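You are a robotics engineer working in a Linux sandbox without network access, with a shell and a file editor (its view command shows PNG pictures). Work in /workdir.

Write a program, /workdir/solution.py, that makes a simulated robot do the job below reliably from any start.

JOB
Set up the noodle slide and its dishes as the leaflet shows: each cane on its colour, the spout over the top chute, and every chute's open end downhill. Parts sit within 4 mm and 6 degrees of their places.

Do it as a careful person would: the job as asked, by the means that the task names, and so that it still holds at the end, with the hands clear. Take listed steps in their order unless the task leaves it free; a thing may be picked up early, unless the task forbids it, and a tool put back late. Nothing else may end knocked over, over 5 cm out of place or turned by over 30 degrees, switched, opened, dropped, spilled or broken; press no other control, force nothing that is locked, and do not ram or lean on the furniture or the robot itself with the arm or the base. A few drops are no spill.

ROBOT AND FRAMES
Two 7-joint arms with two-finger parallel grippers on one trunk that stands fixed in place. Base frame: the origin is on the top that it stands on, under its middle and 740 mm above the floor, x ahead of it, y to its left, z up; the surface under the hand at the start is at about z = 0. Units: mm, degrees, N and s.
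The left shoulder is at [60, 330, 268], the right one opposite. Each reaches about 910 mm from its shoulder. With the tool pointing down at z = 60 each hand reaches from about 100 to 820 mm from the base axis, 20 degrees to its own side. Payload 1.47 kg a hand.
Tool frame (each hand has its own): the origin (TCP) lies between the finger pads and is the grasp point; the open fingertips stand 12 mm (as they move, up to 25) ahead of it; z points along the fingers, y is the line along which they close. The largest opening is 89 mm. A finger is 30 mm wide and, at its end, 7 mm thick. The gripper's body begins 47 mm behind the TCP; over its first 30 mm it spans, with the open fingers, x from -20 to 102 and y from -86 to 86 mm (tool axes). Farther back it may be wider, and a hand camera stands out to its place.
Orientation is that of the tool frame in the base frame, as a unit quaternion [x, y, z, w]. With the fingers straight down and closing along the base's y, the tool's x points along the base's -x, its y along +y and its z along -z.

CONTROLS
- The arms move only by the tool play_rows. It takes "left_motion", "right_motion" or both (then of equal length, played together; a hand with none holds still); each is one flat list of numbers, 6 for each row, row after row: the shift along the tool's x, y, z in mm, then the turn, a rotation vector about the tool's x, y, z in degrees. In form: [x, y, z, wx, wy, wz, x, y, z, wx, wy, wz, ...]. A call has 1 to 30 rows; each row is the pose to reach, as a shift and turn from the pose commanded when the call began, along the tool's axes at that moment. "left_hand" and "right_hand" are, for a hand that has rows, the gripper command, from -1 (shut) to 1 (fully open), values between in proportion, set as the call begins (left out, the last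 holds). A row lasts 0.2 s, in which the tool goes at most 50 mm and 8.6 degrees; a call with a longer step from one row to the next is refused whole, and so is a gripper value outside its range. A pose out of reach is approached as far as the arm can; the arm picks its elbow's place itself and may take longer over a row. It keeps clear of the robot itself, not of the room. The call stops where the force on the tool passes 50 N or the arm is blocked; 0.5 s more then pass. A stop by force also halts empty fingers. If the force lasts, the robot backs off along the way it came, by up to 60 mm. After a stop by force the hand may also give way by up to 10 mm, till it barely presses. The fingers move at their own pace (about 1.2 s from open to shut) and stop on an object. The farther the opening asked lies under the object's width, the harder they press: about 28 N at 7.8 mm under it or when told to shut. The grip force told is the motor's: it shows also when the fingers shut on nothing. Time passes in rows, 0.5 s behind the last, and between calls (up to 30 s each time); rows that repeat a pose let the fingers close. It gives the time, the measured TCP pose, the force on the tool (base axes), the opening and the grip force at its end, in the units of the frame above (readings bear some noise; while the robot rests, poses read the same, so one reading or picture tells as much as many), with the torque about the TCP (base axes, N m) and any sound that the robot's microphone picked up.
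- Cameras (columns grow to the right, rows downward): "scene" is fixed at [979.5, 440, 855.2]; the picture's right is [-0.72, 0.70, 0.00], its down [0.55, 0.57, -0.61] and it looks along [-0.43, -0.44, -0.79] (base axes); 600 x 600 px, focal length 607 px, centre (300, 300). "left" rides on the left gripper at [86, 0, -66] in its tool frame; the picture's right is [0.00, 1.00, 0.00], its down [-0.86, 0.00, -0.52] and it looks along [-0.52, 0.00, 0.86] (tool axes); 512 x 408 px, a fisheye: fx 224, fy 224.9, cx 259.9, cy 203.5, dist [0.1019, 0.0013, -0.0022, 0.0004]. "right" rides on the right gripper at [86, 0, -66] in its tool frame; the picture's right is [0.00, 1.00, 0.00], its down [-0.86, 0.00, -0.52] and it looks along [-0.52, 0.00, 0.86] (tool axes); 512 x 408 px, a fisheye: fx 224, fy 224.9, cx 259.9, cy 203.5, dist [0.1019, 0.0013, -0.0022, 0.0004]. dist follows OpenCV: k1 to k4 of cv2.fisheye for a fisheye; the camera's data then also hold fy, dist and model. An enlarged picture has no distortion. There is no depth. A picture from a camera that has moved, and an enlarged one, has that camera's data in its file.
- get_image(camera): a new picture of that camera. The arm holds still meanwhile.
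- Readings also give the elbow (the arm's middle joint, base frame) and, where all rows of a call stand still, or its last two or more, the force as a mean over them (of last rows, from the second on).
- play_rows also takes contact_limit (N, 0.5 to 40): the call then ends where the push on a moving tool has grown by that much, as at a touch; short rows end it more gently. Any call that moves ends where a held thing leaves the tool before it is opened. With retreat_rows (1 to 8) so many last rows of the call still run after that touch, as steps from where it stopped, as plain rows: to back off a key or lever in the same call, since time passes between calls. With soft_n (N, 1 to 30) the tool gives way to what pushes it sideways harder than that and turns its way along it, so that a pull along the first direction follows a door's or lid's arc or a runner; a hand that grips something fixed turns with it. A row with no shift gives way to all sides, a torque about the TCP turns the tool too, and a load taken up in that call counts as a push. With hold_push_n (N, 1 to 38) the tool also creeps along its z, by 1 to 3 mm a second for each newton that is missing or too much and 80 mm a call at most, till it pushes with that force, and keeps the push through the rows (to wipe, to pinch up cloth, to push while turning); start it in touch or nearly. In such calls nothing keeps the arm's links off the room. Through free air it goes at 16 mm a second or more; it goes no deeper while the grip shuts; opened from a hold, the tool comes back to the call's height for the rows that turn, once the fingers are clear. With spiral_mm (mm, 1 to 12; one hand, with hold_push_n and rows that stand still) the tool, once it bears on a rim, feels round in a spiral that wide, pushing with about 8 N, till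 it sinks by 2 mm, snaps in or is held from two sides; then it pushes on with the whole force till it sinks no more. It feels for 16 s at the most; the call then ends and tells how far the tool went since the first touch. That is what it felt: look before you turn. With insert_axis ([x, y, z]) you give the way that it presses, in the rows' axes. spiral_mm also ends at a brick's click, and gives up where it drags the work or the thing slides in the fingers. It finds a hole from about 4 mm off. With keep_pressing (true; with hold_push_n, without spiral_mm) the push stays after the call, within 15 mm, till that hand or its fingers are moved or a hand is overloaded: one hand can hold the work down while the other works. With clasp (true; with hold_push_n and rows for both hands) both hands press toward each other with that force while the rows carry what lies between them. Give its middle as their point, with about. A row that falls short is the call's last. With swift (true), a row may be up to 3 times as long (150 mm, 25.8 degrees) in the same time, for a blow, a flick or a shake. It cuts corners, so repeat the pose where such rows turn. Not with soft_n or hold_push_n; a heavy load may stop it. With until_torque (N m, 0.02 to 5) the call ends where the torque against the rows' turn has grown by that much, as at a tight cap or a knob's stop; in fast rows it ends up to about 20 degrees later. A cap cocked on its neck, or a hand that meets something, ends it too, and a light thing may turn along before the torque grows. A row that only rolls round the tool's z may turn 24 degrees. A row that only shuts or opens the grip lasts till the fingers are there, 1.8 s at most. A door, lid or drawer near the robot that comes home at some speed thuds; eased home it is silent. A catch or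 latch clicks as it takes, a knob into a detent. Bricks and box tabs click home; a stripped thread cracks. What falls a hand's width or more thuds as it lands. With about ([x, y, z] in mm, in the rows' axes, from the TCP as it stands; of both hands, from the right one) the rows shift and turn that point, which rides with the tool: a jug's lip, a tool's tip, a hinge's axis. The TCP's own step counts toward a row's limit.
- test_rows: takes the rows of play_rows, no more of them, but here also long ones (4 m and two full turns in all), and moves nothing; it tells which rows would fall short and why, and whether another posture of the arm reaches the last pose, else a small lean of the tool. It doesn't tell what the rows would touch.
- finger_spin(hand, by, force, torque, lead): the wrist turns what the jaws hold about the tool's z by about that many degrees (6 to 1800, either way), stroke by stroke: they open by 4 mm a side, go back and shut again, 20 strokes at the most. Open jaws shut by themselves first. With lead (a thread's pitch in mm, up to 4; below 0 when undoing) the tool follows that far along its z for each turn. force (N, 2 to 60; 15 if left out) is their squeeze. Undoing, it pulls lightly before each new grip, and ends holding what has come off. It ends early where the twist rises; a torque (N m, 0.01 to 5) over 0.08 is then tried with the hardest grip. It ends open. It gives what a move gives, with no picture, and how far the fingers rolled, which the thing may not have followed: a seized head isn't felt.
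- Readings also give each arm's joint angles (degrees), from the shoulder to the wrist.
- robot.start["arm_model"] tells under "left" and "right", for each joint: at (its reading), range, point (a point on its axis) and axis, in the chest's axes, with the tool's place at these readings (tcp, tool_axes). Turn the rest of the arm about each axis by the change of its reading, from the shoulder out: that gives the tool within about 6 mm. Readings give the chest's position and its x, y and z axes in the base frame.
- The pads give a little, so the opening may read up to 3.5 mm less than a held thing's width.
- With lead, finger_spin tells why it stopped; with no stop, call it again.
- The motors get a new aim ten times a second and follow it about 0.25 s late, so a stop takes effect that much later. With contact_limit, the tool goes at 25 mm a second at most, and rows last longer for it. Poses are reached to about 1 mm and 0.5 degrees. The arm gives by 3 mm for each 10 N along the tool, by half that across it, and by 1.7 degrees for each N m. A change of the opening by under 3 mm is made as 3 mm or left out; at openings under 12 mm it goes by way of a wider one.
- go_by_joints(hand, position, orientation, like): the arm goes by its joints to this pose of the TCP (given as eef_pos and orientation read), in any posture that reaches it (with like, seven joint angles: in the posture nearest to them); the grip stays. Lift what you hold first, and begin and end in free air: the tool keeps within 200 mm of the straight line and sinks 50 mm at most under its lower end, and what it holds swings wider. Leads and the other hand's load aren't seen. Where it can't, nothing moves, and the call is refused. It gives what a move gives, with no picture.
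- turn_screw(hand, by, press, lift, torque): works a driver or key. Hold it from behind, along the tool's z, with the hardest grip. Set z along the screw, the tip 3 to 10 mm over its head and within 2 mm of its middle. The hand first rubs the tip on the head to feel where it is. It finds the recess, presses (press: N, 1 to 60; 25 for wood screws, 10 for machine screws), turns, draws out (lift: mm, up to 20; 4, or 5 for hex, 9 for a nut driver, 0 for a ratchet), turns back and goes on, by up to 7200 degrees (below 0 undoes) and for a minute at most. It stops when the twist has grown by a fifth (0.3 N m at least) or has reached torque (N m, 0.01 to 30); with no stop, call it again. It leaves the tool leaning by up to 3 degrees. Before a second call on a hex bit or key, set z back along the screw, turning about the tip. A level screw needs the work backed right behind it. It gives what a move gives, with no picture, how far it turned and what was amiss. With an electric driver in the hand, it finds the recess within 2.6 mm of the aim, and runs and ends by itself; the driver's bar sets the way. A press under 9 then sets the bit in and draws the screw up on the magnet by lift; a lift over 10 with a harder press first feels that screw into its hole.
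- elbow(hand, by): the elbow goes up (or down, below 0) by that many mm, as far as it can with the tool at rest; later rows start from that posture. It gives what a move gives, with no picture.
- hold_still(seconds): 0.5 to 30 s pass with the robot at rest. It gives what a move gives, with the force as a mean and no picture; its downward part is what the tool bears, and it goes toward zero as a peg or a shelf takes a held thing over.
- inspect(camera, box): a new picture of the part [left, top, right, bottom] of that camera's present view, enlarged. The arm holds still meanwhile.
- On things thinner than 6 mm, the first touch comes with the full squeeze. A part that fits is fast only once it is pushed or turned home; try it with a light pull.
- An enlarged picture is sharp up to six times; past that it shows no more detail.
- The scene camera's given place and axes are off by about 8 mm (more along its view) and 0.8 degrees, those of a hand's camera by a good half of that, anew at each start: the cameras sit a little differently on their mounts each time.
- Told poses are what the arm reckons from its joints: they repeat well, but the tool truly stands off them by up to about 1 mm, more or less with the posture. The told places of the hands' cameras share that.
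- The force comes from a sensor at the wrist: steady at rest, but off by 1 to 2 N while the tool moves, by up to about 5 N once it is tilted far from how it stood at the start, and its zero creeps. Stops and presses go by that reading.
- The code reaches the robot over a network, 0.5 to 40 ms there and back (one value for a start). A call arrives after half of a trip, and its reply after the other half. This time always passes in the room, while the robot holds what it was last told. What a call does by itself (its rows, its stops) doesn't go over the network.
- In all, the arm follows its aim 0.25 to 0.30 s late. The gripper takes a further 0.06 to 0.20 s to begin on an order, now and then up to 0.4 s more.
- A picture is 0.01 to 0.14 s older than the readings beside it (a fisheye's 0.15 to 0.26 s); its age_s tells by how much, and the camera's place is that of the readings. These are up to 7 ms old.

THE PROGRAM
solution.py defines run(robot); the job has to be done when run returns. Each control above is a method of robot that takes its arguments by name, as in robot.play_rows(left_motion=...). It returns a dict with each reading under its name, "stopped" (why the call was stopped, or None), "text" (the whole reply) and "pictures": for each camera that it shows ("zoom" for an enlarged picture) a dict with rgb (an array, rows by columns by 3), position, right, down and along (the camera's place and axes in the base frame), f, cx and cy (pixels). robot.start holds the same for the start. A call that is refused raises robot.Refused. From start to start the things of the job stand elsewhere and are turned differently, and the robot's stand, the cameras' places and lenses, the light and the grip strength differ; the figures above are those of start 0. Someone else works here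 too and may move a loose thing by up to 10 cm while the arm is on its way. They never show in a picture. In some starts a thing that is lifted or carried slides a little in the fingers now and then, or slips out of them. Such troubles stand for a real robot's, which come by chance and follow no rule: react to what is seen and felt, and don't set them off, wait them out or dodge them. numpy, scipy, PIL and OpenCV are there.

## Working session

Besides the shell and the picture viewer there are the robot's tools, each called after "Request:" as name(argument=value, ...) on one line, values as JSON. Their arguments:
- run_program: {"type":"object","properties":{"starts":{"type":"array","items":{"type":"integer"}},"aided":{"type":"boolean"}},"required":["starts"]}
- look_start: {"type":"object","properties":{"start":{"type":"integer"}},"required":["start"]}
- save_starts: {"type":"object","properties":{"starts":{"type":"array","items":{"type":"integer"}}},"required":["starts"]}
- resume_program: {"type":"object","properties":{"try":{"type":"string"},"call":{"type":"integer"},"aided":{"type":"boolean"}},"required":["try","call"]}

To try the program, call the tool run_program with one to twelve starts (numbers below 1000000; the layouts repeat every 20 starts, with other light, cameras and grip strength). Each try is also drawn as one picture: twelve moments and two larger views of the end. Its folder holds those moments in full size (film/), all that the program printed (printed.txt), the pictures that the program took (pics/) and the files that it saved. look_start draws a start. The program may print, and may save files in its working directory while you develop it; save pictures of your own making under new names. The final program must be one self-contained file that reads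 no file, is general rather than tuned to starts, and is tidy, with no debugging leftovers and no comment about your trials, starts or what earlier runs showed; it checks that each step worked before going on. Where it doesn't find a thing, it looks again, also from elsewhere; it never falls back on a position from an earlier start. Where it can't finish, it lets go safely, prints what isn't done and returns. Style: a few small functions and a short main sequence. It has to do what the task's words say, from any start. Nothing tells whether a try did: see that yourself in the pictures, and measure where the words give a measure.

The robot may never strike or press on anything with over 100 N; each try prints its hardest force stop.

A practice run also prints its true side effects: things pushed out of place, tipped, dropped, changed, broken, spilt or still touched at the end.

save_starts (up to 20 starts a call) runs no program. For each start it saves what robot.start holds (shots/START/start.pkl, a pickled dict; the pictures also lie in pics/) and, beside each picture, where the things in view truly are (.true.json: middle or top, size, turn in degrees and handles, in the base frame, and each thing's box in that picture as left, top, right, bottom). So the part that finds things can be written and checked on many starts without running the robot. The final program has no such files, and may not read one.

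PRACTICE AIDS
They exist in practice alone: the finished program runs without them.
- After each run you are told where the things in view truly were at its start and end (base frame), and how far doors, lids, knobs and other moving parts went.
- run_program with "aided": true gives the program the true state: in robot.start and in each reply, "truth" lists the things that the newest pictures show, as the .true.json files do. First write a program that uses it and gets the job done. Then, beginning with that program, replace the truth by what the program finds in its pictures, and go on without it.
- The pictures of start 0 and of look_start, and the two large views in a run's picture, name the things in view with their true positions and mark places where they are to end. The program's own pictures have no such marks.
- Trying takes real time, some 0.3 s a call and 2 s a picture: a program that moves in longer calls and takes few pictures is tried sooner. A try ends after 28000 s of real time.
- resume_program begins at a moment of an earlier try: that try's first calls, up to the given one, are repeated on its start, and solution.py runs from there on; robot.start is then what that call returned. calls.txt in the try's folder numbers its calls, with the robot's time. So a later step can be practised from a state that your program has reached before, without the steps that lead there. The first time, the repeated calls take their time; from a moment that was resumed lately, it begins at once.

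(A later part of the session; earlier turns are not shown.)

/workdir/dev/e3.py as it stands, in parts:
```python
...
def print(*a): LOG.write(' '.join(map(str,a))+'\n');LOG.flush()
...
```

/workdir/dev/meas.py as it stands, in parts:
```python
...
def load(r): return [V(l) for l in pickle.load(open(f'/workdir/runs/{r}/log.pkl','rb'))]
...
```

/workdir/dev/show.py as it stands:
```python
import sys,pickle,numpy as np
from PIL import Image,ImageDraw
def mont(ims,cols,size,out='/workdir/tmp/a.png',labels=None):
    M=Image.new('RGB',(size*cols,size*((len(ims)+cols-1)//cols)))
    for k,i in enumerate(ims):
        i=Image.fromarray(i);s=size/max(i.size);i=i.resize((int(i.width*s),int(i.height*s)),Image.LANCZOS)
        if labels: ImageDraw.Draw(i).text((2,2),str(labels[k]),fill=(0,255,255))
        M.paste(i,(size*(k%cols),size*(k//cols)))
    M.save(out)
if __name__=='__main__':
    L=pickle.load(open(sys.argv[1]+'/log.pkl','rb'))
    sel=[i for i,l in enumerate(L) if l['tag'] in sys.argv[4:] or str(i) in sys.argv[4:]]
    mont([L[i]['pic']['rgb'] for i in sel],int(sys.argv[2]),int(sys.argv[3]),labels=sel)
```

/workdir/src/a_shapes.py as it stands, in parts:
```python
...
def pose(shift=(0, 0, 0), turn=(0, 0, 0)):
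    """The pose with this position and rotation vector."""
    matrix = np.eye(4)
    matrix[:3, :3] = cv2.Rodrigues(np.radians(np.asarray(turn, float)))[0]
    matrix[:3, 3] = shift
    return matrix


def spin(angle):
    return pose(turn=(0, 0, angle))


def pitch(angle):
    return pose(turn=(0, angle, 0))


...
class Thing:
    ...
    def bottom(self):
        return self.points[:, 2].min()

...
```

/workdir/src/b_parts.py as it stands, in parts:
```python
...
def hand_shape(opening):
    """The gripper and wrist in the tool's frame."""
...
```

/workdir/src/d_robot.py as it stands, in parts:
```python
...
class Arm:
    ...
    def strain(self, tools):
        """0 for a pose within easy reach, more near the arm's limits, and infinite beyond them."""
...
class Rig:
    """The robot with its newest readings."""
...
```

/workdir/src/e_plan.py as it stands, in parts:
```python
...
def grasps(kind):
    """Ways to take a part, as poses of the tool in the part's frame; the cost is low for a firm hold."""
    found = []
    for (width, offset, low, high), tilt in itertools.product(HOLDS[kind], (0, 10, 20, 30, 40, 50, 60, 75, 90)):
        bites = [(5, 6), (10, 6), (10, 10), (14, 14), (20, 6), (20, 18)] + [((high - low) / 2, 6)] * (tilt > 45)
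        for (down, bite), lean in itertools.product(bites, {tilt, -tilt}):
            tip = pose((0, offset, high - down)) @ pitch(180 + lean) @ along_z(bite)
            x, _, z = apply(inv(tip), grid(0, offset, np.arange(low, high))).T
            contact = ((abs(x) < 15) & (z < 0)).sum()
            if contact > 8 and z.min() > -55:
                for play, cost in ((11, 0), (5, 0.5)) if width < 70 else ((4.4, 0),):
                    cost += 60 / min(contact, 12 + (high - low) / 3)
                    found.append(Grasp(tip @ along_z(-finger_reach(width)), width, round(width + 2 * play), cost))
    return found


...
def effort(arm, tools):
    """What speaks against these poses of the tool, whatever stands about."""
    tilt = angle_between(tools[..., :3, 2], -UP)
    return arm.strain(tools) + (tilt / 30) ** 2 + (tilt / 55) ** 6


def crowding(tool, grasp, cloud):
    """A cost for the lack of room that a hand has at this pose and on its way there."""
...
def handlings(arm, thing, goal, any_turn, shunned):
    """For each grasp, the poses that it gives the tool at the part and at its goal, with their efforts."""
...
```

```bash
        views = [view for side in SIDES if any(norm(thing.middle - side) < 320 for thing in self.loose[1:])
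                 for view in self.rig.look(ball(side + 30 * UP, 290), "scene")]
        gone = []
        for thing in self.loose[1:]:
            score, shown = match(thing, views, self.things)
            if shown > 0.4 and score < DOUBTFUL and not self.study(thing):
                gone.append(thing)
        self.forget(gone)

    def forget(self, things):
        self.loose = [thing for thing in self.loose if thing not in things]
        if things:
            self.complete([thing.middle for thing in things])

    def align(self, thing, views):
        """Fits a part and the views together, so that it is known against what is built."""
        play = {view.offset: (1.5, 1.5, 1, 0.15, 0.15, 0.15) for view in views}
        others = self.things + [thing] * (thing not in self.things)
        anchors = [built for built in self.built if built is not thing and built.kind != "basket"]
        fit(anchors, views, play, others, (3, 2, 1.5))
        score = pin_down(thing, views, others, 3)
        fit(anchors + [thing], views, {thing: (2, 2, 2, 1.5, 1.5, 3), **play}, others, (1.5, 1, 0.8, 0.6))
        return max(score, match(thing, views, others)[0])
E
cat > src/g_steps.py <<'E'


# ---------------------------------------------------------------- the steps

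def nearest_turn(goal, at):
    """The goal, turned about its own axis to come as near to the pose at as it can."""
    change = inv(goal) @ at
    return goal @ spin(np.degrees(np.arctan2(change[1, 0] - change[0, 1], change[0, 0] + change[1, 1])))


def is_seated(thing, goal):
    goal = goal if thing.kind in LOOK_ALIKES else nearest_turn(goal, thing.pose)
    return norm(thing.middle - apply(goal, thing.shape.middle)) < 3 and norm(as_row(inv(goal) @ thing.pose)[3:]) < 4


def plan_step(table, step, shunned):
    """A plan for the step. A spout that can't be brought round at once is first stood on its cane."""
    if not any(thing.kind == step.kind for thing in table.loose):
        table.complete([MIDDLE])
    choices = [thing for thing in table.loose if thing.kind == step.kind]
    for any_turn in {"chute": [False], "spout": [False, True]}.get(step.kind, [True]):
        plan = choose_plan(table.rig.arms.values(), choices, table.things, table.goal(step), step.depth, any_turn, shunned)
        if plan:
            return plan
    raise Setback("no hand can take it" if choices else "it is not to be found")


def close_views(table, arm, thing, margin):
    return table.rig.look(np.vstack([ball(point, margin) for point in thing.points[:40]]), arm.name, "scene")


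def pick(table, plan):
    arm, thing, grasp = plan.arm, plan.thing, plan.grasp
    table.park(but=arm)
    table.go(arm, arm.raised(plan.source @ BACK_OFF, HEADROOM))
    arm.grip(grasp.opening)
    arm.travel([plan.source @ BACK_OFF])
    seen = Thing(thing.kind, thing.pose)
    score = pin_down(seen, close_views(table, arm, thing, 25), [t for t in table.things if t is not thing], 3)
    seen.pose = seen.pose if thing.kind in LOOK_ALIKES else nearest_turn(seen.pose, thing.pose)
    source = seen.pose @ inv(thing.pose) @ plan.source
    if score < DOUBTFUL or gap(source, plan.source) > 6 or norm((source - plan.source)[:3, :3]) > 0.3:
        table.forget([] if score > DOUBTFUL and table.study(thing) else [thing])
        raise Setback("it was not where it had been seen")
    arm.slide(source @ BACK_OFF)
    arrived = arm.slide(source, 5, contact_limit=5)
    if arrived:
        arm.grip(0)
    if not arrived or not max(grasp.width - 5, 1) < arm.opening < grasp.width + 3:
        let_go(arm, grasp)
        raise Setback("the fingers did not get hold of it")
    table.loose.remove(thing)
    arm.load, arm.load_width = Thing(thing.kind, inv(source) @ seen.pose), arm.opening
    arm.slide(along_z(24) @ arm.pose, 6)


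def held_pose(table, arm):
    """Where the part in the hand is seen to be, against what is built."""
    held = Thing(arm.load.kind, arm.pose @ arm.load.pose)
    if table.align(held, close_views(table, arm, held, 45)) < DOUBTFUL:
        raise Setback("it can't be made out in the hand")
    arm.load.pose = inv(arm.pose) @ held.pose
    return held.pose


def insert(table, plan, step):
    """Carries the part over its seat, lines it up by sight and lowers it by feel."""
    arm, hover = plan.arm, along_z(step.depth + HOVER)
    goal = table.goal(step)
    turned = nearest_turn(goal, plan.target @ arm.load.pose)
    any_turn = step.kind not in LOOK_ALIKES or norm(turned - goal) > 0.05
    table.go(arm, hover @ plan.target)
    for _ in range(5):
        held = held_pose(table, arm)
        target = (nearest_turn(goal, held) if any_turn else goal) @ inv(arm.load.pose)
        if gap(hover @ target, arm.pose) > 4 or norm((target - arm.pose)[:3, :3]) > 0.08:
            arm.slide(hover @ target)
            continue
        for _ in range(2):
            arm.slide(along_z(step.depth + 3) @ target)
        arm.slide(along_z(-1.5) @ target, 2, contact_limit=5)
        if arm.pose[2, 3] - target[2, 3] > 2.5:
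            arm.follow([arm.pose] * 3, hold_push_n=8, spiral_mm=4, insert_axis=(-arm.pose[2, :3]).tolist())
        if arm.pose[2, 3] - target[2, 3] < 2.5:
            return
        arm.slide(hover @ target, 5)
    raise Setback("it does not go into its seat")


def let_go(arm, grasp):
    """Opens the fingers and draws them back; gives the part that they held."""
    thing = arm.load and Thing(arm.load.kind, arm.pose @ arm.load.pose)
    arm.load = None
    arm.grip(grasp.opening)
    arm.slide(arm.pose @ BACK_OFF, 12)
    return thing


def put_back(table, plan):
    arm = plan.arm
    source = nearest_turn(plan.thing.pose, plan.source @ arm.load.pose) @ inv(arm.load.pose)
    table.go(arm, along_z(24) @ source)
    arm.slide(along_z(-2) @ source, 2, contact_limit=5)
    table.loose.append(let_go(arm, plan.grasp))


def try_step(table, step, shunned):
    table.watch()
    plan = plan_step(table, step, shunned)
    shunned.append(plan.source)
    try:
        pick(table, plan)
        insert(table, plan, step)
    except Setback:
        if plan.arm.load:
            put_back(table, plan)
        table.complete([plan.arm.pose[:3, 3] * (1, 1, 0)])
        raise
    thing = let_go(plan.arm, plan.grasp)
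    table.loose.append(thing)
    score = table.align(thing, close_views(table, plan.arm, thing, 35))
    if score < DOUBTFUL or not is_seated(thing, table.goal(step)):
        table.forget([] if table.study(thing) else [thing])
        if thing not in table.loose or not is_seated(thing, table.goal(step)):
            raise Setback("it does not sit right")
    table.loose.remove(thing)
    table.built.append(thing)


def persist(what, action, *arguments):
    """Tries an action a few times, and tells whether it worked."""
    for _ in range(6):
        try:
            action(*arguments)
            return True
        except Setback as setback:
            print(f"{what}: {setback}")
    return False


def run(robot):
    table = Table(Rig(robot))
    if persist("survey", table.survey):
        for step in STEPS:
            if not persist(step.kind, try_step, table, step, []):
                break
    persist("parking", table.park)
    undone = [step.kind for step in STEPS[max(len(table.built) - 1, 0):]]
    print("Not done: " + ", ".join(undone) if undone else "The noodle slide is set up.")
E
sed -i 's/ + RING_TO_CREAM//' src/f_table.py
cat > dev/debug.py <<'E'


# ---- debug wrapper
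import pickle as _pk, time as _tm, traceback as _tb
np.set_printoptions(precision=1,suppress=True,linewidth=250)
_LOG=open('log.txt','w');_D={'views':[],'snaps':[]};_G={}
def _log(*a): _LOG.write(' '.join('%.2f'%x if isinstance(x,float) else str(x) for x in a)+'\n');_LOG.flush()
def _row(M): return np.r_[M[:3,3],np.degrees(M[:2,2]),np.degrees(np.arctan2(M[1,0],M[0,0]))]
def _true(t):
    c=[x for x in _G.get('truth',[]) if x['name'].replace(' banded','').endswith(t.kind)]
    if not c: return ''
    x=min(c,key=lambda x:norm(x['centre']-t.middle));return f"true-est {np.r_[x['centre'][:2]-t.middle[:2],x['foot_top_z'][0]-t.bottom]} tilt {x['tilt']} yaw {x['yaw']}"
def _fmt(x):
    if isinstance(x,Thing): return f'<{x.kind} {_row(x.pose)} {_true(x)}>'
    if isinstance(x,View): return f'v{x.n}'
    if isinstance(x,Arm): return x.name
    if isinstance(x,Plan): return f'PLAN {x.arm.name} {_fmt(x.thing)} open {x.grasp.opening} gcost {x.grasp.cost:.1f} g {x.grasp.pose[:3,3]} src {_row(x.source)} roll {x.arm.roll(x.source):.0f} dst {_row(x.target)} roll {x.arm.roll(x.target):.0f}'
    if isinstance(x,Step): return x.kind
    if isinstance(x,np.ndarray): return str(_row(x) if x.shape==(4,4) else x)
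    if isinstance(x,list): return ','.join(map(_fmt,x)) if x and isinstance(x[0],View) else ''
    if isinstance(x,Table): return ''
    return '%.2f'%x if isinstance(x,float) else str(x)
def _snap(name,a):
    T=_G.get('table');vs=[x for x in a if isinstance(x,list) and x and isinstance(x[0],View)]
    _D['snaps'].append(dict(name=name,views=[(v.n,v.pose.copy()) for v in (vs[0] if vs else [])],args=[(x.kind,x.pose.copy()) for x in a if isinstance(x,Thing)],built=[(t.kind,t.pose.copy()) for t in T.built],loose=[(t.kind,t.pose.copy()) for t in T.loose],cams={k:(c.mount.pose.copy(),c.cream,c.seat) for k,c in T.rig.cameras.items()},call=_G.get('n')))
    return len(_D['snaps'])-1
def _wrap(owner,name,enter=False,quiet=lambda:False):
    f=owner[name] if isinstance(owner,dict) else getattr(owner,name)
    def g(*a,**k):
        if isinstance(a[0],Table): _G['table']=a[0]
        if quiet(): return f(*a,**k)
        t0=_tm.process_time();n=_snap(name,a);_G.setdefault('stack',[]).append(name)
        if enter: _log('>>',name,f's{n}','call',_G.get('n'),*map(_fmt,a))
        try: r=f(*a,**k)
        except Setback as e: _log('!!',name,e);raise
        finally: _G['stack'].pop()
        if not enter or r is not None: _log('  =',name,f's{n}-{_snap(name+" end",a)}',*map(_fmt,a),'->',_fmt(r),'cpu %.1f'%(_tm.process_time()-t0))
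        return r
    owner.__setitem__(name,g) if isinstance(owner,dict) else setattr(owner,name,g)
for _n in('search','study','survey','watch'):_wrap(Table,_n,True)
for _n in('align','calibrate'):_wrap(Table,_n)
for _n in('try_step','put_back'):_wrap(globals(),_n,True)
_wrap(globals(),'plan_step');_wrap(globals(),'pin_down',quiet=lambda:_G['stack'][-1:] in(['align'],['search']))
_is=is_seated
def is_seated(t,g):
    r=_is(t,g);_log('  = seated',t.kind,r,_row(inv(g)@t.pose));return r
_co=Table.complete
def _complete(self,*a):
    old=list(self.loose);_co(self,*a)
    for t in self.things:
        if t not in old and (len(old)<2 or t in self.loose):_log('  + ',_fmt(t))
    if self.missing:_log('  MISSING',self.missing)
Table.complete=_complete
_vi=View.__init__
def _vinit(self,picture,camera,parts):
    _vi(self,picture,camera,parts);self.n=len(_D['views'])
    _D['views'].append(dict(pic={**picture,'rgb':cv2.imencode('.png',picture['rgb'])[1]},cream=camera.cream,cam=_G['cam'],parts=[(p.kind,p.pose,p.shape.solids[-1].low[1]*2) for p in parts]))
View.__init__=_vinit
_rc=Rig.call
def _call(self,control,**k):
    r=_rc(self,control,**k);_G['n']=_G.get('n',0)+1
    if control=='inspect':
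        _G['cam']=k['camera'];_G['truth']=r.get('truth',[])+[x for x in _G.get('truth',[]) if x['t']==self.state['t'] or len(_G['table'].loose)<2]
        for x in _G['truth']:x.setdefault('t',self.state['t'])
        return r
    h=k.get('hand') or ('left' if 'left_motion' in k else 'right');a=self.arms[h]
    _log('    .',_G['n'],r['t'],h[0],control if control!='play_rows' else len(k[h+'_motion'])//6,*[x for x in k if 'motion' not in x and 'axis' not in x],_row(a.pose),'F',np.array(r[h+'_force']),'w',str(a.opening),'el',round(r[h+'_elbow'][2]),np.int32(r[h+'_joint angles']),r['stopped'] or '',*[f'{x}={r[x]}' for x in r if x not in _G['keys']])
    return r
Rig.call=_call
_af=Arm.follow
def _follow(self,poses,**o):
    r=_af(self,poses,**o)
    if poses and (not r or self.load) and not any('hand' in x for x in o):_log('        miss',r,(self.pose-poses[-1])[:3,3],as_row(self.pose@inv(poses[-1]))[3:])
    if 'spiral_mm' in o:_log('        ',self.rig.state['text'][:300].replace('\n',' | '))
    return r
Arm.follow=_follow
_run=run
def run(robot):
    _G['keys']=set(robot.start);t0=_tm.time()
    try:_run(robot)
    except Exception:_log(_tb.format_exc());print(_tb.format_exc()[-600:])
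    finally:
        _log('END cpu',_tm.process_time(),'real',_tm.time()-t0)
        T=_G['table']
        if T.built:_D['final']=robot.inspect(camera='scene',box=T.rig.cameras['scene'].box(np.eye(4),ball(T.built[0].middle+90*UP,215)))['pictures']['zoom']['rgb']
        _pk.dump(_D,open('log.pkl','wb'))
E
cat > build <<'E'
#!/bin/bash
cd /workdir; cat src/*.py > solution.py; [ "$1" != final ] && cat dev/debug.py $@ >> solution.py; python3 -m py_compile solution.py; wc -l solution.py
E
chmod +x build; ./build; sed -i "s/for f in \['a_shapes','b_parts','c_vision'\]: exec(compile(open(f'\/workdir\/src\/{f}.py').read(),f'\/workdir\/src\/{f}.py','exec'))/for f in sorted(glob.glob('\/workdir\/src\/*.py')): exec(compile(open(f).read(),f,'exec'))/" dev/off.py
cat > tmp/t3.py <<'E'
from off import *
class R: start=pickle.load(open('shots/0/start.pkl','rb'))
np.set_printoptions(precision=0)
def _row(M): return np.r_[M[:3,3],np.degrees(M[:2,2])]
for s in map(int,sys.argv[1:]):
    T=Table(Rig(R));tr=truth(s);T.built=tr[:1];T.loose=[Thing('leaflet',pose((347,-84,4)))]+tr[1:]+[Thing('white cane',pose((440,-275,6))),Thing('spout',pose((380,-380,21))@spin(200)@pitch(90)@spin(71))]
    for st in STEPS:
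        t0=time.time();p=plan_step(T,st,[]);cl=cloud_of(t for t in T.things if t is not p.thing);sh=hand_shape(p.grasp.opening),CAMERA_SHAPE
        print(st.kind,'%.1fs'%(time.time()-t0),p.arm.name,p.grasp.opening,p.grasp.pose[:3,3],_row(p.source),round(p.arm.roll(p.source)),_row(p.target),round(p.arm.roll(p.target)),'room %.1f %.1f'%(clearance(sh,[p.source],cl),clearance(sh,[p.target],cl)))
        T.loose.remove(p.thing);T.built.append(Thing(st.kind,T.goal(st)))
E
./py tmp/t3.py 9
```

```text
1342 solution.py
basin 2.5s right 28 [-3. 45. 43.] [ 611. -292.   49.    2.   10.] 284 [658. -97.  59.   7.  -7.] 68 room 22.0 11.2
basket 2.9s right 89 [-0.  0. 48.] [ 646. -443.   54.    0.    0.] 260 [ 630. -133.   67.   -0.    0.] 212 room 20.3 4.8
cup 1.7s right 68 [-0.  0. 40.] [ 524. -306.   46.   -0.    0.] 254 [547. -87.  56.  -0.   0.] 250 room 12.3 16.6
cup 1.2s right 68 [-0.  0. 40.] [ 533. -371.   46.    0.   -0.] 75 [564. -16.  56.   0.  -0.] 105 room 22.0 17.6
pot 1.5s right 60 [-0.  0. 35.] [ 552. -446.   41.   -0.    0.] 202 [ 542. -157.   51.   -0.   -0.] 153 room 22.0 11.6
lid 1.2s right 36 [-0.  0. 41.] [ 431. -442.   47.   -0.   -0.] 153 [ 542. -157.   82.   -0.    0.] 258 room 22.0 10.4
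yellow cane 0.6s left 46 [-0.  0. 37.] [488. 136.  43.  -0.  -0.] 239 [640.  23.  53.  -0.  -0.] 225 room 15.9 14.3
yellow cane 1.2s right 46 [-0.  0. 47.] [331. 236.  47.   0.  -0.] 97 [643. -57.  63.  -0.  -0.] 128 room 22.0 16.2
chute 2.3s left 50 [-0.  0. 47.] [670. 238.  54.   0.  -0.] 282 [642. -17. 101.  -0.   0.] 123 room 8.1 22.0
blue cane 0.6s left 46 [-0.  0. 82.] [479. 230.  88.  -0.   0.] 177 [507.  42.  98.  -0.  -0.] 230 room 14.1 22.0
blue cane 0.5s right 46 [-0.  0. 82.] [407. 240.  88.  -0.  -0.] 158 [587.  45.  98.  -0.  -0.] 213 room 12.3 15.8
chute 1.1s left 50 [-0.  0. 55.] [602. 235.  62.   0.  -0.] 283 [547.  43. 154.  -0.  -0.] 212 room 8.1 22.0
red cane 0.9s left 46 [ -0.   0. 127.] [423. 287. 133.  -0.   0.] 100 [487. -91. 143.  -0.  -0.] 242 room 15.9 22.0
red cane 0.7s left 46 [ -0.   0. 127.] [466. 329. 133.  -0.   0.] 93 [484. -11. 143.  -0.   0.] 131 room 22.0 16.5
chute 0.7s left 62 [-0.  0. 55.] [534. 232.  62.  -0.   0.] 105 [486. -51. 199.  -0.   0.] 134 room 22.0 22.0
white cane 1.3s right 46 [ -0.   0. 172.] [ 440. -275.  178.   -0.    0.] 263 [ 490. -169.  188.    0.   -0.] 109 room 22.0 12.9Traceback (most recent call last):
  File "/workdir/tmp/t3.py", line 8, in <module>
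    t0=time.time();p=plan_step(T,st,[]);cl=cloud_of(t for t in T.things if t is not p.thing);sh=hand_shape(p.grasp.opening),CAMERA_SHAPE
                     ~~~~~~~~~^^^^^^^^^
  File "/workdir/src/g_steps.py", line 25, in plan_step
    raise Setback("no hand can take it" if choices else "it is not to be found")
off.Setback: no hand can take it
```

```bash
cd /workdir && cat > tmp/t4.py <<'E'
from off import *
class R: start=pickle.load(open('shots/0/start.pkl','rb'))
rig=Rig(R);arm=rig.arms['right']
t=Thing('spout',pose((380,-380,21))@spin(200)@pitch(90)@spin(71));print(t.bottom)
goal=pose((490,-169,189))@spin(92)
for least,_,_,g,tools,eff in sorted(handlings(arm,t,goal,True,[]),key=lambda e:e[0])[:40]:
    i=eff[:,0].argmin();print('%.1f'%least,g.pose[:3,3],g.pose[0,2].round(2),g.opening,'%.1f'%g.cost,eff.min(0),np.isfinite(eff).sum(0),crowding(tools[i,0],g,np.empty((0,3))),Thing('h',tools[i,0],hand_shape(g.width)).bottom.round(1))
E
./py tmp/t4.py | head -24
```

```text
0.006766674790910088
13.7 [-12.9    0.    63.82] 0.77 64 4.3 [6.04 3.34] [14 17] inf -13.7
13.8 [12.9   0.   63.82] -0.77 64 4.3 [6.13 3.34] [ 8 17] inf -13.7
13.9 [-14.58   0.    61.42] 0.87 64 3.8 [4.51 5.69] [15 15] inf -9.2
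14.1 [14.58  0.   61.42] -0.87 64 3.8 [4.71 5.69] [ 9 15] inf -9.2
14.2 [-12.9    0.    63.82] 0.77 52 4.8 [6.04 3.34] [14 17] inf -13.7
14.3 [12.9   0.   63.82] -0.77 52 4.8 [6.13 3.34] [ 8 17] inf -13.7
14.4 [-14.58   0.    61.42] 0.87 52 4.2 [4.51 5.69] [15 15] inf -9.2
14.6 [14.58  0.   61.42] -0.87 52 4.2 [4.71 5.69] [ 9 15] inf -9.2
15.3 [-10.82   0.    65.9 ] 0.64 64 5.0 [8.37 1.93] [14 21] inf -18.8
15.3 [10.82  0.   65.9 ] -0.64 64 5.0 [8.39 1.93] [ 8 21] inf -18.8
15.4 [-6.77  0.   49.68] 0.77 64 2.2 [9.89 3.34] [13 19] inf -32.9
15.6 [-9.84  0.   56.25] 0.77 64 2.4 [9.89 3.34] [13 18] inf -31.5
15.8 [ 6.77  0.   49.68] -0.77 64 2.2 [10.22  3.34] [ 7 18] inf -32.9
15.8 [-10.82   0.    65.9 ] 0.64 52 5.5 [8.37 1.93] [14 21] inf -18.8
15.8 [10.82  0.   65.9 ] -0.64 52 5.5 [8.39 1.93] [ 8 21] inf -18.8
15.9 [-6.77  0.   49.68] 0.77 52 2.7 [9.89 3.34] [13 19] inf -32.9
15.9 [ 9.84  0.   56.25] -0.77 64 2.4 [10.2   3.34] [ 7 18] inf -31.5
16.0 [-10.82   0.    50.9 ] 0.64 64 2.2 [11.85  1.93] [13 21] inf -33.6
16.0 [-5.68  0.   50.77] 0.64 64 2.2 [11.88  1.93] [13 21] inf -35.8
16.0 [-3.11  0.   41.71] 0.64 64 2.2 [11.89  1.93] [13 21] inf -37.0
16.1 [-9.84  0.   56.25] 0.77 52 2.9 [9.89 3.34] [13 18] inf -31.5
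16.2 [ 5.68  0.   50.77] -0.64 64 2.2 [12.09  1.93] [ 7 21] inf -35.8
16.2 [10.82  0.   50.9 ] -0.64 64 2.2 [12.07  1.93] [ 7 21] inf -33.6
```

```bash
cd /workdir && python3 - <<'E'
p='src/e_plan.py';s=open(p).read()
s=s.replace('''    return arm.strain(tools) + (tilt / 30) ** 2 + (tilt / 55) ** 6
''','''    x, y, z = np.moveaxis(tools[..., :3, :] @ (0, 0, -247, 1) - arm.shoulder, -1, 0)
    across = np.degrees(np.arctan2(-arm.side * y, x))
    return arm.strain(tools) + (np.clip([tilt / 30, (across - 35) / 15, (-z - 70) / 40], 0, None) ** 2).sum(0)
''').replace("bites = [(5, 6),","bites = [(2, 10), (5, 6),")
open(p,'w').write(s)
E
./py tmp/t3.py 9 | tail -11; ./build
```

```text
yellow cane 0.7s left 46 [-0.  0. 37.] [488. 136.  43.  -0.  -0.] 239 [640.  23.  53.  -0.  -0.] 225 room 15.9 14.3
yellow cane 1.3s left 46 [-2.  0. 46.] [333. 235.  46.  -8.   5.] 168 [643. -56.  62.  -2. -10.] 287 room 13.7 14.8
chute 2.5s left 50 [-0.  0. 47.] [670. 238.  54.   0.  -0.] 282 [642. -17. 101.  -0.   0.] 123 room 8.1 22.0
blue cane 0.7s left 46 [-0.  0. 82.] [479. 230.  88.  -0.   0.] 177 [507.  42.  98.  -0.  -0.] 230 room 14.1 22.0
blue cane 0.7s left 46 [-0.  0. 82.] [407. 240.  88.   0.   0.] 66 [587.  45.  98.  -0.  -0.] 210 room 12.7 15.8
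chute 1.2s left 50 [-0.  0. 55.] [602. 235.  62.   0.  -0.] 283 [547.  43. 154.  -0.  -0.] 212 room 8.1 22.0
red cane 1.1s left 46 [ -1.   0. 126.] [424. 287. 132.  -9.  -3.] 204 [488. -90. 142.  -7.  -7.] 269 room 22.0 22.0
red cane 0.8s left 46 [ -0.   0. 127.] [466. 329. 133.  -0.   0.] 93 [484. -11. 143.  -0.   0.] 131 room 22.0 16.5
chute 0.8s left 62 [-0.  0. 55.] [534. 232.  62.  -0.   0.] 105 [486. -51. 199.  -0.   0.] 134 room 22.0 22.0
white cane 1.5s right 46 [ -0.   0. 172.] [ 440. -275.  178.   -0.    0.] 263 [ 490. -169.  188.    0.   -0.] 109 room 22.0 12.9
spout 2.0s right 64 [-17.   0.  53.] [ 332. -403.   37.   -6.   18.] 135 [ 490. -186.  242.   -2.   57.] 267 room 22.0 22.0
1344 solution.py
```

Request:
run_program(starts=[0,1], aided=true)

```text
start 0: the program ran to its end; ended at 373 s after 183 calls; force stops 0; side effects: none; picture: runs/008_start0/film.png
truly, at the start (base frame, mm): noodle slide base middle [533.0, -40.0, 18.0], turned -7.0 degrees; basin middle [640.0, -245.0, 23.0], turned 107.0 degrees; draining basket middle [602.0, -401.0, 28.0], turned -180.0 degrees; dipping cup middle [545.0, -235.0, 29.0], turned 90.0 degrees; dipping cup middle [501.0, -321.0, 29.0], turned -79.0 degrees; ginger pot middle [495.0, -389.0, 22.0], turned -31.0 degrees; pot lid middle [421.0, -398.0, 20.0], turned -10.0 degrees; yellow banded cane middle [379.0, 249.0, 25.0], turned -75.0 degrees; yellow banded cane middle [483.0, 188.0, 31.0], turned -50.0 degrees; bamboo chute middle [675.0, 275.0, 36.0], turned 90.0 degrees; blue banded cane middle [435.0, 129.0, 48.0], turned -161.0 degrees; blue banded cane middle [475.0, 295.0, 54.0], turned 90.0 degrees; bamboo chute middle [607.0, 275.0, 36.0], turned 90.0 degrees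; red banded cane middle [430.0, 335.0, 76.0], turned 90.0 degrees; red banded cane middle [475.0, 375.0, 76.0], turned 90.0 degrees; bamboo chute middle [539.0, 275.0, 36.0], turned 90.0 degrees
truly, at the end (base frame, mm): noodle slide base middle [533.0, -40.0, 18.0], turned -7.0 degrees; basin middle [450.0, -92.0, 33.0], turned 46.0 degrees; draining basket middle [450.0, -92.0, 42.0], turned 176.0 degrees; dipping cup middle [583.0, -315.0, 29.0], turned 92.0 degrees; dipping cup middle [507.0, -18.0, 39.0], turned 10.0 degrees; ginger pot middle [495.0, -389.0, 22.0], turned -31.0 degrees; pot lid middle [421.0, -398.0, 20.0], turned -10.0 degrees; yellow banded cane middle [379.0, 249.0, 25.0], turned -75.0 degrees; yellow banded cane middle [483.0, 188.0, 31.0], turned -50.0 degrees; bamboo chute middle [675.0, 275.0, 36.0], turned 90.0 degrees; blue banded cane middle [435.0, 129.0, 48.0], turned -161.0 degrees; blue banded cane middle [475.0, 295.0, 54.0], turned 90.0 degrees; bamboo chute middle [607.0, 275.0, 36.0], turned 90.0 degrees; red banded cane middle [430.0, 335.0, 76.0], turned 90.0 degrees; red banded cane middle [475.0, 375.0, 76.0], turned 90.0 degrees; bamboo chute middle [539.0, 275.0, 36.0], turned 90.0 degrees
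basin: it does not sit right
cup: the fingers did not get hold of it
cup: no hand can take it
cup: no hand can take it
cup: no hand can take it
cup: no hand can take it
cup: no hand can take it
cup: no hand can take it
Not done: cup, pot, lid, yellow cane, yellow cane, chute, blue cane, blue cane, chute, red cane, red cane, chute, white cane, spout

start 1: the program ran to its end; ended at 1145 s after 342 calls; force stops 0; side effects: none; picture: runs/008_start1/film.png
truly, at the start (base frame, mm): noodle slide base middle [598.0, -27.0, 18.0], turned 93.0 degrees; basin middle [650.0, -255.0, 23.0], turned 90.0 degrees; draining basket middle [670.0, -386.0, 28.0], turned 100.0 degrees; dipping cup middle [545.0, -235.0, 29.0], turned 90.0 degrees; dipping cup middle [562.0, -337.0, 29.0], turned 170.0 degrees; ginger pot middle [542.0, -415.0, 22.0], turned 52.0 degrees; pot lid middle [450.0, -395.0, 20.0], turned 90.0 degrees; yellow banded cane middle [415.0, 189.0, 31.0], turned -146.0 degrees; yellow banded cane middle [475.0, 215.0, 31.0], turned 90.0 degrees; bamboo chute middle [675.0, 275.0, 36.0], turned 90.0 degrees; blue banded cane middle [268.0, 276.0, 48.0], turned -68.0 degrees; blue banded cane middle [475.0, 295.0, 54.0], turned 90.0 degrees; bamboo chute middle [607.0, 275.0, 36.0], turned 90.0 degrees; red banded cane middle [430.0, 335.0, 76.0], turned 90.0 degrees; red banded cane middle [475.0, 375.0, 76.0], turned 90.0 degrees; bamboo chute middle [539.0, 275.0, 36.0], turned 90.0 degrees
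truly, at the end (base frame, mm): noodle slide base middle [598.0, -27.0, 18.0], turned 93.0 degrees; basin middle [650.0, -255.0, 23.0], turned 90.0 degrees; draining basket middle [670.0, -386.0, 28.0], turned 100.0 degrees; dipping cup middle [545.0, -235.0, 29.0], turned 90.0 degrees; dipping cup middle [562.0, -337.0, 29.0], turned 170.0 degrees; ginger pot middle [542.0, -415.0, 22.0], turned 52.0 degrees; pot lid middle [450.0, -395.0, 20.0], turned 90.0 degrees; yellow banded cane middle [415.0, 189.0, 31.0], turned -146.0 degrees; yellow banded cane middle [475.0, 215.0, 31.0], turned 90.0 degrees; bamboo chute middle [675.0, 275.0, 36.0], turned 90.0 degrees; blue banded cane middle [268.0, 276.0, 48.0], turned -68.0 degrees; blue banded cane middle [475.0, 295.0, 54.0], turned 90.0 degrees; bamboo chute middle [607.0, 275.0, 36.0], turned 90.0 degrees; red banded cane middle [430.0, 335.0, 76.0], turned 90.0 degrees; red banded cane middle [475.0, 375.0, 76.0], turned 90.0 degrees; bamboo chute middle [539.0, 275.0, 36.0], turned 90.0 degrees
survey: the right hand has no clear way
survey: the right arm did not get through
survey: the right arm did not get through
survey: the right arm did not get through
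survey: the right arm did not get through
survey: the right arm did not get through
Not done: basin, basket, cup, cup, pot, lid, yellow cane, yellow cane, chute, blue cane, blue cane, chute, red cane, red cane, chute, white cane, spout
```

```bash
cd /workdir && sed -E 's/ +/ /g; s/\[ /[/g' runs/008_start0/log.txt | cut -c1-230 | grep -v "^ \. " | head -100
```

```text
>> survey s0 call None 
 = calibrate s1-2 -> None cpu 6.0
>> search s3 call 24 [470. -350. 0.] 260 (180, 80, -30) False
>> study s4 call 31 <spout [349.7 -298.7 21.6 -25.8 -51.1 -26.4] >
 = pin_down s5-6 <spout [349.1 -299.4 21. -25. -51.5 -25.7] > v15,v16,v17,v18,v19 -> 0.77 cpu 3.9
 = study s4-7 <spout [349.1 -299.4 21. -25. -51.5 -25.7] > -> True cpu 4.7
>> search s8 call 41 [470. 270. 0.] 260 (180, 80, -30) False
 + <base [531.3 -39.7 0. 0. -0. -6.5] true-est [1.7 -0.3 0. ] tilt 0 yaw -7.0>
 + <basin [639.3 -244. 6.8 0. -0.1 -92.3] true-est [0.7 -1. -0.7] tilt 0 yaw 107.0>
 + <lid [420.6 -397.6 6.1 -0.5 0.2 -89.6] true-est [0.5 -0.4 0.1] tilt 0 yaw -10.0>
 + <basket [601.6 -400. 6. 0.2 -0.4 -92.3] true-est [0.4 -0.9 0.1] tilt 0 yaw -180.0>
 + <cup [500.9 -320.4 6.4 -0.2 0. -89.6] true-est [0.2 -0.6 -0.3] tilt 0 yaw -79.0>
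 + <cup [544.7 -234.4 6.2 -0.1 0.1 -90.3] true-est [0.4 -0.6 -0.1] tilt 0 yaw 90.0>
 + <white cane [439.9 -228.6 3.5 -0.1 -0.3 -93. ] >
 + <spout [349.1 -299.4 21. -25. -51.5 -25.7] >
 + <pot [494.5 -388.3 6.1 0.3 -0.1 -89.2] true-est [0.5 -0.7 -0. ] tilt 0 yaw -31.0>
 + <chute [537.8 275.2 7.2 0.5 0.2 90.1] true-est [0.9 0.2 -0.1] tilt 0 yaw 90.0>
 + <chute [606. 276.5 7.5 0.4 0.1 90. ] true-est [0.8 -0.9 -0.4] tilt 0 yaw 90.0>
 + <chute [673.9 275.8 6.3 0.1 0. 90. ] true-est [1.1 -0.3 0.7] tilt 0 yaw 90.0>
 + <blue cane [434.6 129.7 1.7 0.2 -0.2 -88.9] true-est [0.2 -0.5 -1.6] tilt 0 yaw -161.0>
 + <red cane [428.7 335.3 5.9 0. -0.2 -90.7] true-est [1.2 -0.1 0.2] tilt 0 yaw 90.0>
 + <red cane [474. 375.3 6.4 0.1 -0.3 -94.3] true-est [0.9 -0. -0.3] tilt 0 yaw 90.0>
 + <yellow cane [378.4 248.9 0.9 0.2 -0.2 -89.8] true-est [0.5 0.2 -0.8] tilt 0 yaw -75.0>
 + <blue cane [473.5 295.2 5.4 0.2 -0.4 -90.5] true-est [1.3 0.2 0.7] tilt 0 yaw 90.0>
 + <yellow cane [482. 187.9 6.4 0.2 -0.2 -89. ] true-est [0.9 0.2 -0.4] tilt 0 yaw -50.0>
>> try_step s9 call 49 basin 
>> watch s10 call 49 
 = plan_step s11-12 basin -> PLAN right <basin [639.3 -244. 6.8 0. -0.1 -92.3] true-est [0.7 -1. -0.7] tilt 0 yaw 107.0> open 28 gcost 3.8 g [3.3 45.3 42.7] src [597.6 -262.1 49.4 4.6 -8.7 -62.3] roll 254 dst [486.4 -66. 58.7 -6.2
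 = pin_down s13-14 <basin [639.4 -244.7 6. 0.1 0. -92.8] true-est [0.5 -0.3 0.1] tilt 0 yaw 107.0> v26,v27 3 -> 0.82 cpu 0.7
 miss True [-0.9 1.5 -1.2] [-0.2 0.4 0.3]
 miss True [-0.1 -0.1 0.2] [-0. -0.3 -0.1]
 = align s15-16 <basin [449.8 -93.9 31.8 -0.7 -0.8 97.9] true-est [1.4 1.1 0.9] tilt 1 yaw -59.0> v28,v29 -> 0.69 cpu 0.7
 miss True [1.1 0.5 -0.4] [0.1 -0. -0. ]
 miss True [-0.4 -0.8 0.4] [0.1 -0. -0. ]
 miss False [0.3 -0.1 6.3] [-0.2 0.1 0. ]
 miss False [-1.4 -0.4 -6.9] [-2.3 3.8 0.9]
 t: 195.4 | left_eef_pos: [330.0, 520.6, 360.3] | left_orientation: [-0.676, 0.737, 0.001, 0.0] | left_force: [0.4, 0.0, 0.0] | left_mean force: [0.28, -0.06, -0.06] | left_wrist_torque: [0.01, 0.05, 0.0] | left_gripper_width: 88.
 = align s17-18 <basin [445.5 -93.4 19.8 6. 2.9 98.1] true-est [0.7 0.5 -1.6] tilt 6 yaw -59.0> v30,v31 -> 0.75 cpu 0.7
 = seated basin False [-3.1 -2.1 3.8 5.6 3.6 104.6]
>> study s19 call 73 <basin [445.5 -93.4 19.8 6. 2.9 98.1] true-est [0.7 0.5 -1.6] tilt 6 yaw -59.0>
 = pin_down s20-21 <basin [445.2 -92.7 20.2 6.2 2.4 97.4] true-est [0.9 -0. -1.9] tilt 6 yaw -59.0> v32,v33,v34 -> 0.86 cpu 0.7
 = study s19-22 <basin [445.2 -92.7 20.2 6.2 2.4 97.4] true-est [0.9 -0. -1.9] tilt 6 yaw -59.0> -> True cpu 1.0
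 = seated basin False [-3.5 -1.4 4.2 5.9 3.1 103.9]
!! try_step it does not sit right
>> try_step s23 call 79 basin 
>> watch s24 call 79 
 = plan_step s25-26 basin -> PLAN right <basin [445.2 -92.7 20.2 6.2 2.4 97.4] true-est [0.9 -0. -1.9] tilt 6 yaw -59.0> open 28 gcost 3.8 g [3.3 45.3 42.7] src [464. -134. 62.8 3. 1.4 22.3] roll 184 dst [486.4 -66. 58.7 -6.2 7.8 
 = pin_down s27-28 <basin [445.4 -92.9 20.3 6.3 2.7 96.9] true-est [0.8 0.1 -2. ] tilt 6 yaw -59.0> v37,v38 3 -> 0.79 cpu 0.6
 miss True [-0.5 -0.1 -0.2] [-0.4 -0.3 -0.1]
 miss True [-0.3 0.2 -0.2] [0.4 0. -0. ]
 = align s29-30 <basin [447.2 -90.4 31.2 0.7 -1.7 -156.3] true-est [1.6 0.9 -1.1] tilt 3 yaw 47.0> v39,v40 -> 0.71 cpu 0.7
 miss True [0.8 -0.5 0. ] [-0.4 0. 0.1]
 miss True [-0.2 0.6 0.2] [0.4 -0.1 0.1]
 miss False [0.1 0.1 5.8] [0.1 0.3 0.1]
 miss False [-0.1 -2.1 -5.7] [-1.2 -0.3 -0.7]
 t: 238.9 | left_eef_pos: [330.0, 520.6, 360.3] | left_orientation: [-0.676, 0.737, 0.001, 0.0] | left_force: [0.2, -0.2, 0.1] | left_mean force: [0.16, -0.2, 0.12] | left_wrist_torque: [0.04, 0.03, 0.0] | left_gripper_width: 88.7
 = align s31-32 <basin [449.2 -92. 16.2 0. 0.1 -156.9] true-est [0.8 -0. -0.2] tilt 0 yaw 46.0> v41,v42 -> 0.76 cpu 0.7
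 = seated basin True [0.3 -0.4 0.2 0. 0.1 -150.3]
>> try_step s33 call 101 basket 
>> watch s34 call 101 
 = plan_step s35-36 basket -> PLAN right <basket [601.6 -400. 6. 0.2 -0.4 -92.3] true-est [0.4 -0.9 0.1] tilt 0 yaw -180.0> open 89 gcost 6.0 g [-0. 0. 47.7] src [601.7 -400.3 53.7 -0.2 0.4 87.7] roll 85 dst [448.9 -91.6 66.7 -0. 
 = pin_down s37-38 <basket [601.2 -401.7 5.4 0.1 0.4 -93.8] true-est [0.8 0.6 0.9] tilt 0 yaw -180.0> v45,v46 3 -> 0.71 cpu 0.5
 miss True [0.2 0.3 -0.7] [0.1 0.1 -0. ]
 miss True [-0.6 -0.6 -0.2] [0. 0.3 -0.1]
 = align s39-40 <basket [448.2 -90.9 57.3 -0.3 -0.2 -93.2] true-est [-0.1 -1. -0.1] tilt 1 yaw 176.0> v47,v48 -> 0.72 cpu 1.1
 miss True [0.5 0.1 0.7] [-0.1 -0.1 0. ]
 miss True [-0.4 -0.6 -0.6] [-0.1 -0.1 0. ]
 miss False [0.1 0.9 3.1] [-0. -0.2 0. ]
 = align s41-42 <basket [449.2 -91.5 20.1 0.2 0.6 -91.7] true-est [0.8 -0.7 0.2] tilt 0 yaw 176.0> v49,v50 -> 0.84 cpu 1.1
 = seated basket True [0.3 0.2 1.1 0.1 0.6 -85.2]
>> try_step s43 call 122 cup 
>> watch s44 call 122 
 = plan_step s45-46 cup -> PLAN right <cup [544.7 -234.4 6.2 -0.1 0.1 -90.3] true-est [0.4 -0.6 -0.1] tilt 0 yaw 90.0> open 68 gcost 2.2 g [-0. 0. 40.3] src [544.6 -234.4 46.5 0.1 -0.1 104.7] roll 87 dst [506.8 -16.7 56.3 -0. 0. 2
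 = pin_down s47-48 <cup [544.7 -236. 5.8 -0. 0.3 -88. ] true-est [0.3 0.9 0.4] tilt 0 yaw 90.0> v53,v54 3 -> 0.82 cpu 0.6
!! try_step the fingers did not get hold of it
>> try_step s49 call 134 cup 
>> watch s50 call 134 
>> study s51 call 136 <cup [544.7 -234.4 6.2 -0.1 0.1 -90.3] true-est [38.4 -80.6 -0.1] tilt 0 yaw 92.0>
 = pin_down s52-53 <cup [535.3 -240. 9.5 -1.6 7.9 -89.8] true-est [-33.7 -84.2 -0.3] tilt 0 yaw -79.0> v57,v58,v59 -> 0.08 cpu 0.8
 = study s51-54 <cup [535.3 -240. 9.5 -1.6 7.9 -89.8] true-est [-33.7 -84.2 -0.3] tilt 0 yaw -79.0> -> False cpu 1.2
>> search s55 call 142 [534.7 -236.8 32.3] 160 (180, 80, -30) True
 + <cup [582.2 -314. 51.6 -0. -0.1 -89.2] true-est [0.8 -0.9 0.4] tilt 0 yaw 92.0>
 = plan_step s56-57 cup -> PLAN right <cup [500.9 -320.4 6.4 -0.2 0. -89.6] true-est [0.2 -0.6 -0.3] tilt 0 yaw -79.0> open 68 gcost 2.2 g [-0. 0. 40.3] src [500.8 -320.4 46.6 0.2 -0. -59.6] roll 241 dst [506.8 -16.7 56.3 -0. 0. 2
 = pin_down s58-59 <cup [500.8 -320.6 5.9 0.2 -0.3 -90.7] true-est [0.1 -0.2 0.3] tilt 0 yaw -79.0> v64,v65 3 -> 0.75 cpu 0.6
 miss True [0. -0.4 0.4] [-0.1 -0.1 -0. ]
 miss True [-1. 0.5 -0.1] [0.3 -0.3 0.1]
 = align s60-61 <cup [505.3 -16. 34.3 0. 0. -3.7] true-est [1.6 -0. -0.3] tilt 1 yaw 5.0> v66,v67 -> 0.72 cpu 0.9
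 miss True [-0.4 -0.5 0.6] [-0. 0. 0.]
 miss True [0.6 0.2 -0. ] [-0. 0. 0.]
 miss False [0.7 0.6 6.4] [-0. 0. 0.]
 miss False [-1.5 -1.9 -4.7] [-0. 0.6 1.3]
 t: 359.5 | left_eef_pos: [330.0, 520.7, 360.3] | left_orientation: [-0.676, 0.737, 0.001, 0.0] | left_force: [0.2, -0.4, 0.3] | left_mean force: [0.09, -0.39, 0.33] | left_wrist_torque: [0.05, 0.02, -0.01] | left_gripper_width: 8
 = align s62-63 <cup [506.4 -17.4 15.9 0. -0. -4.8] true-est [0.6 -0.6 0.1] tilt 0 yaw 10.0> v68,v69 -> 0.72 cpu 0.9
 = seated cup True [-0.3 -0.6 -0.1 0. -0. 1.7]
>> try_step s64 call 169 cup 
>> watch s65 call 169 
!! plan_step no hand can take it
!! try_step no hand can take it
>> try_step s67 call 171 cup 
>> watch s68 call 171 
```

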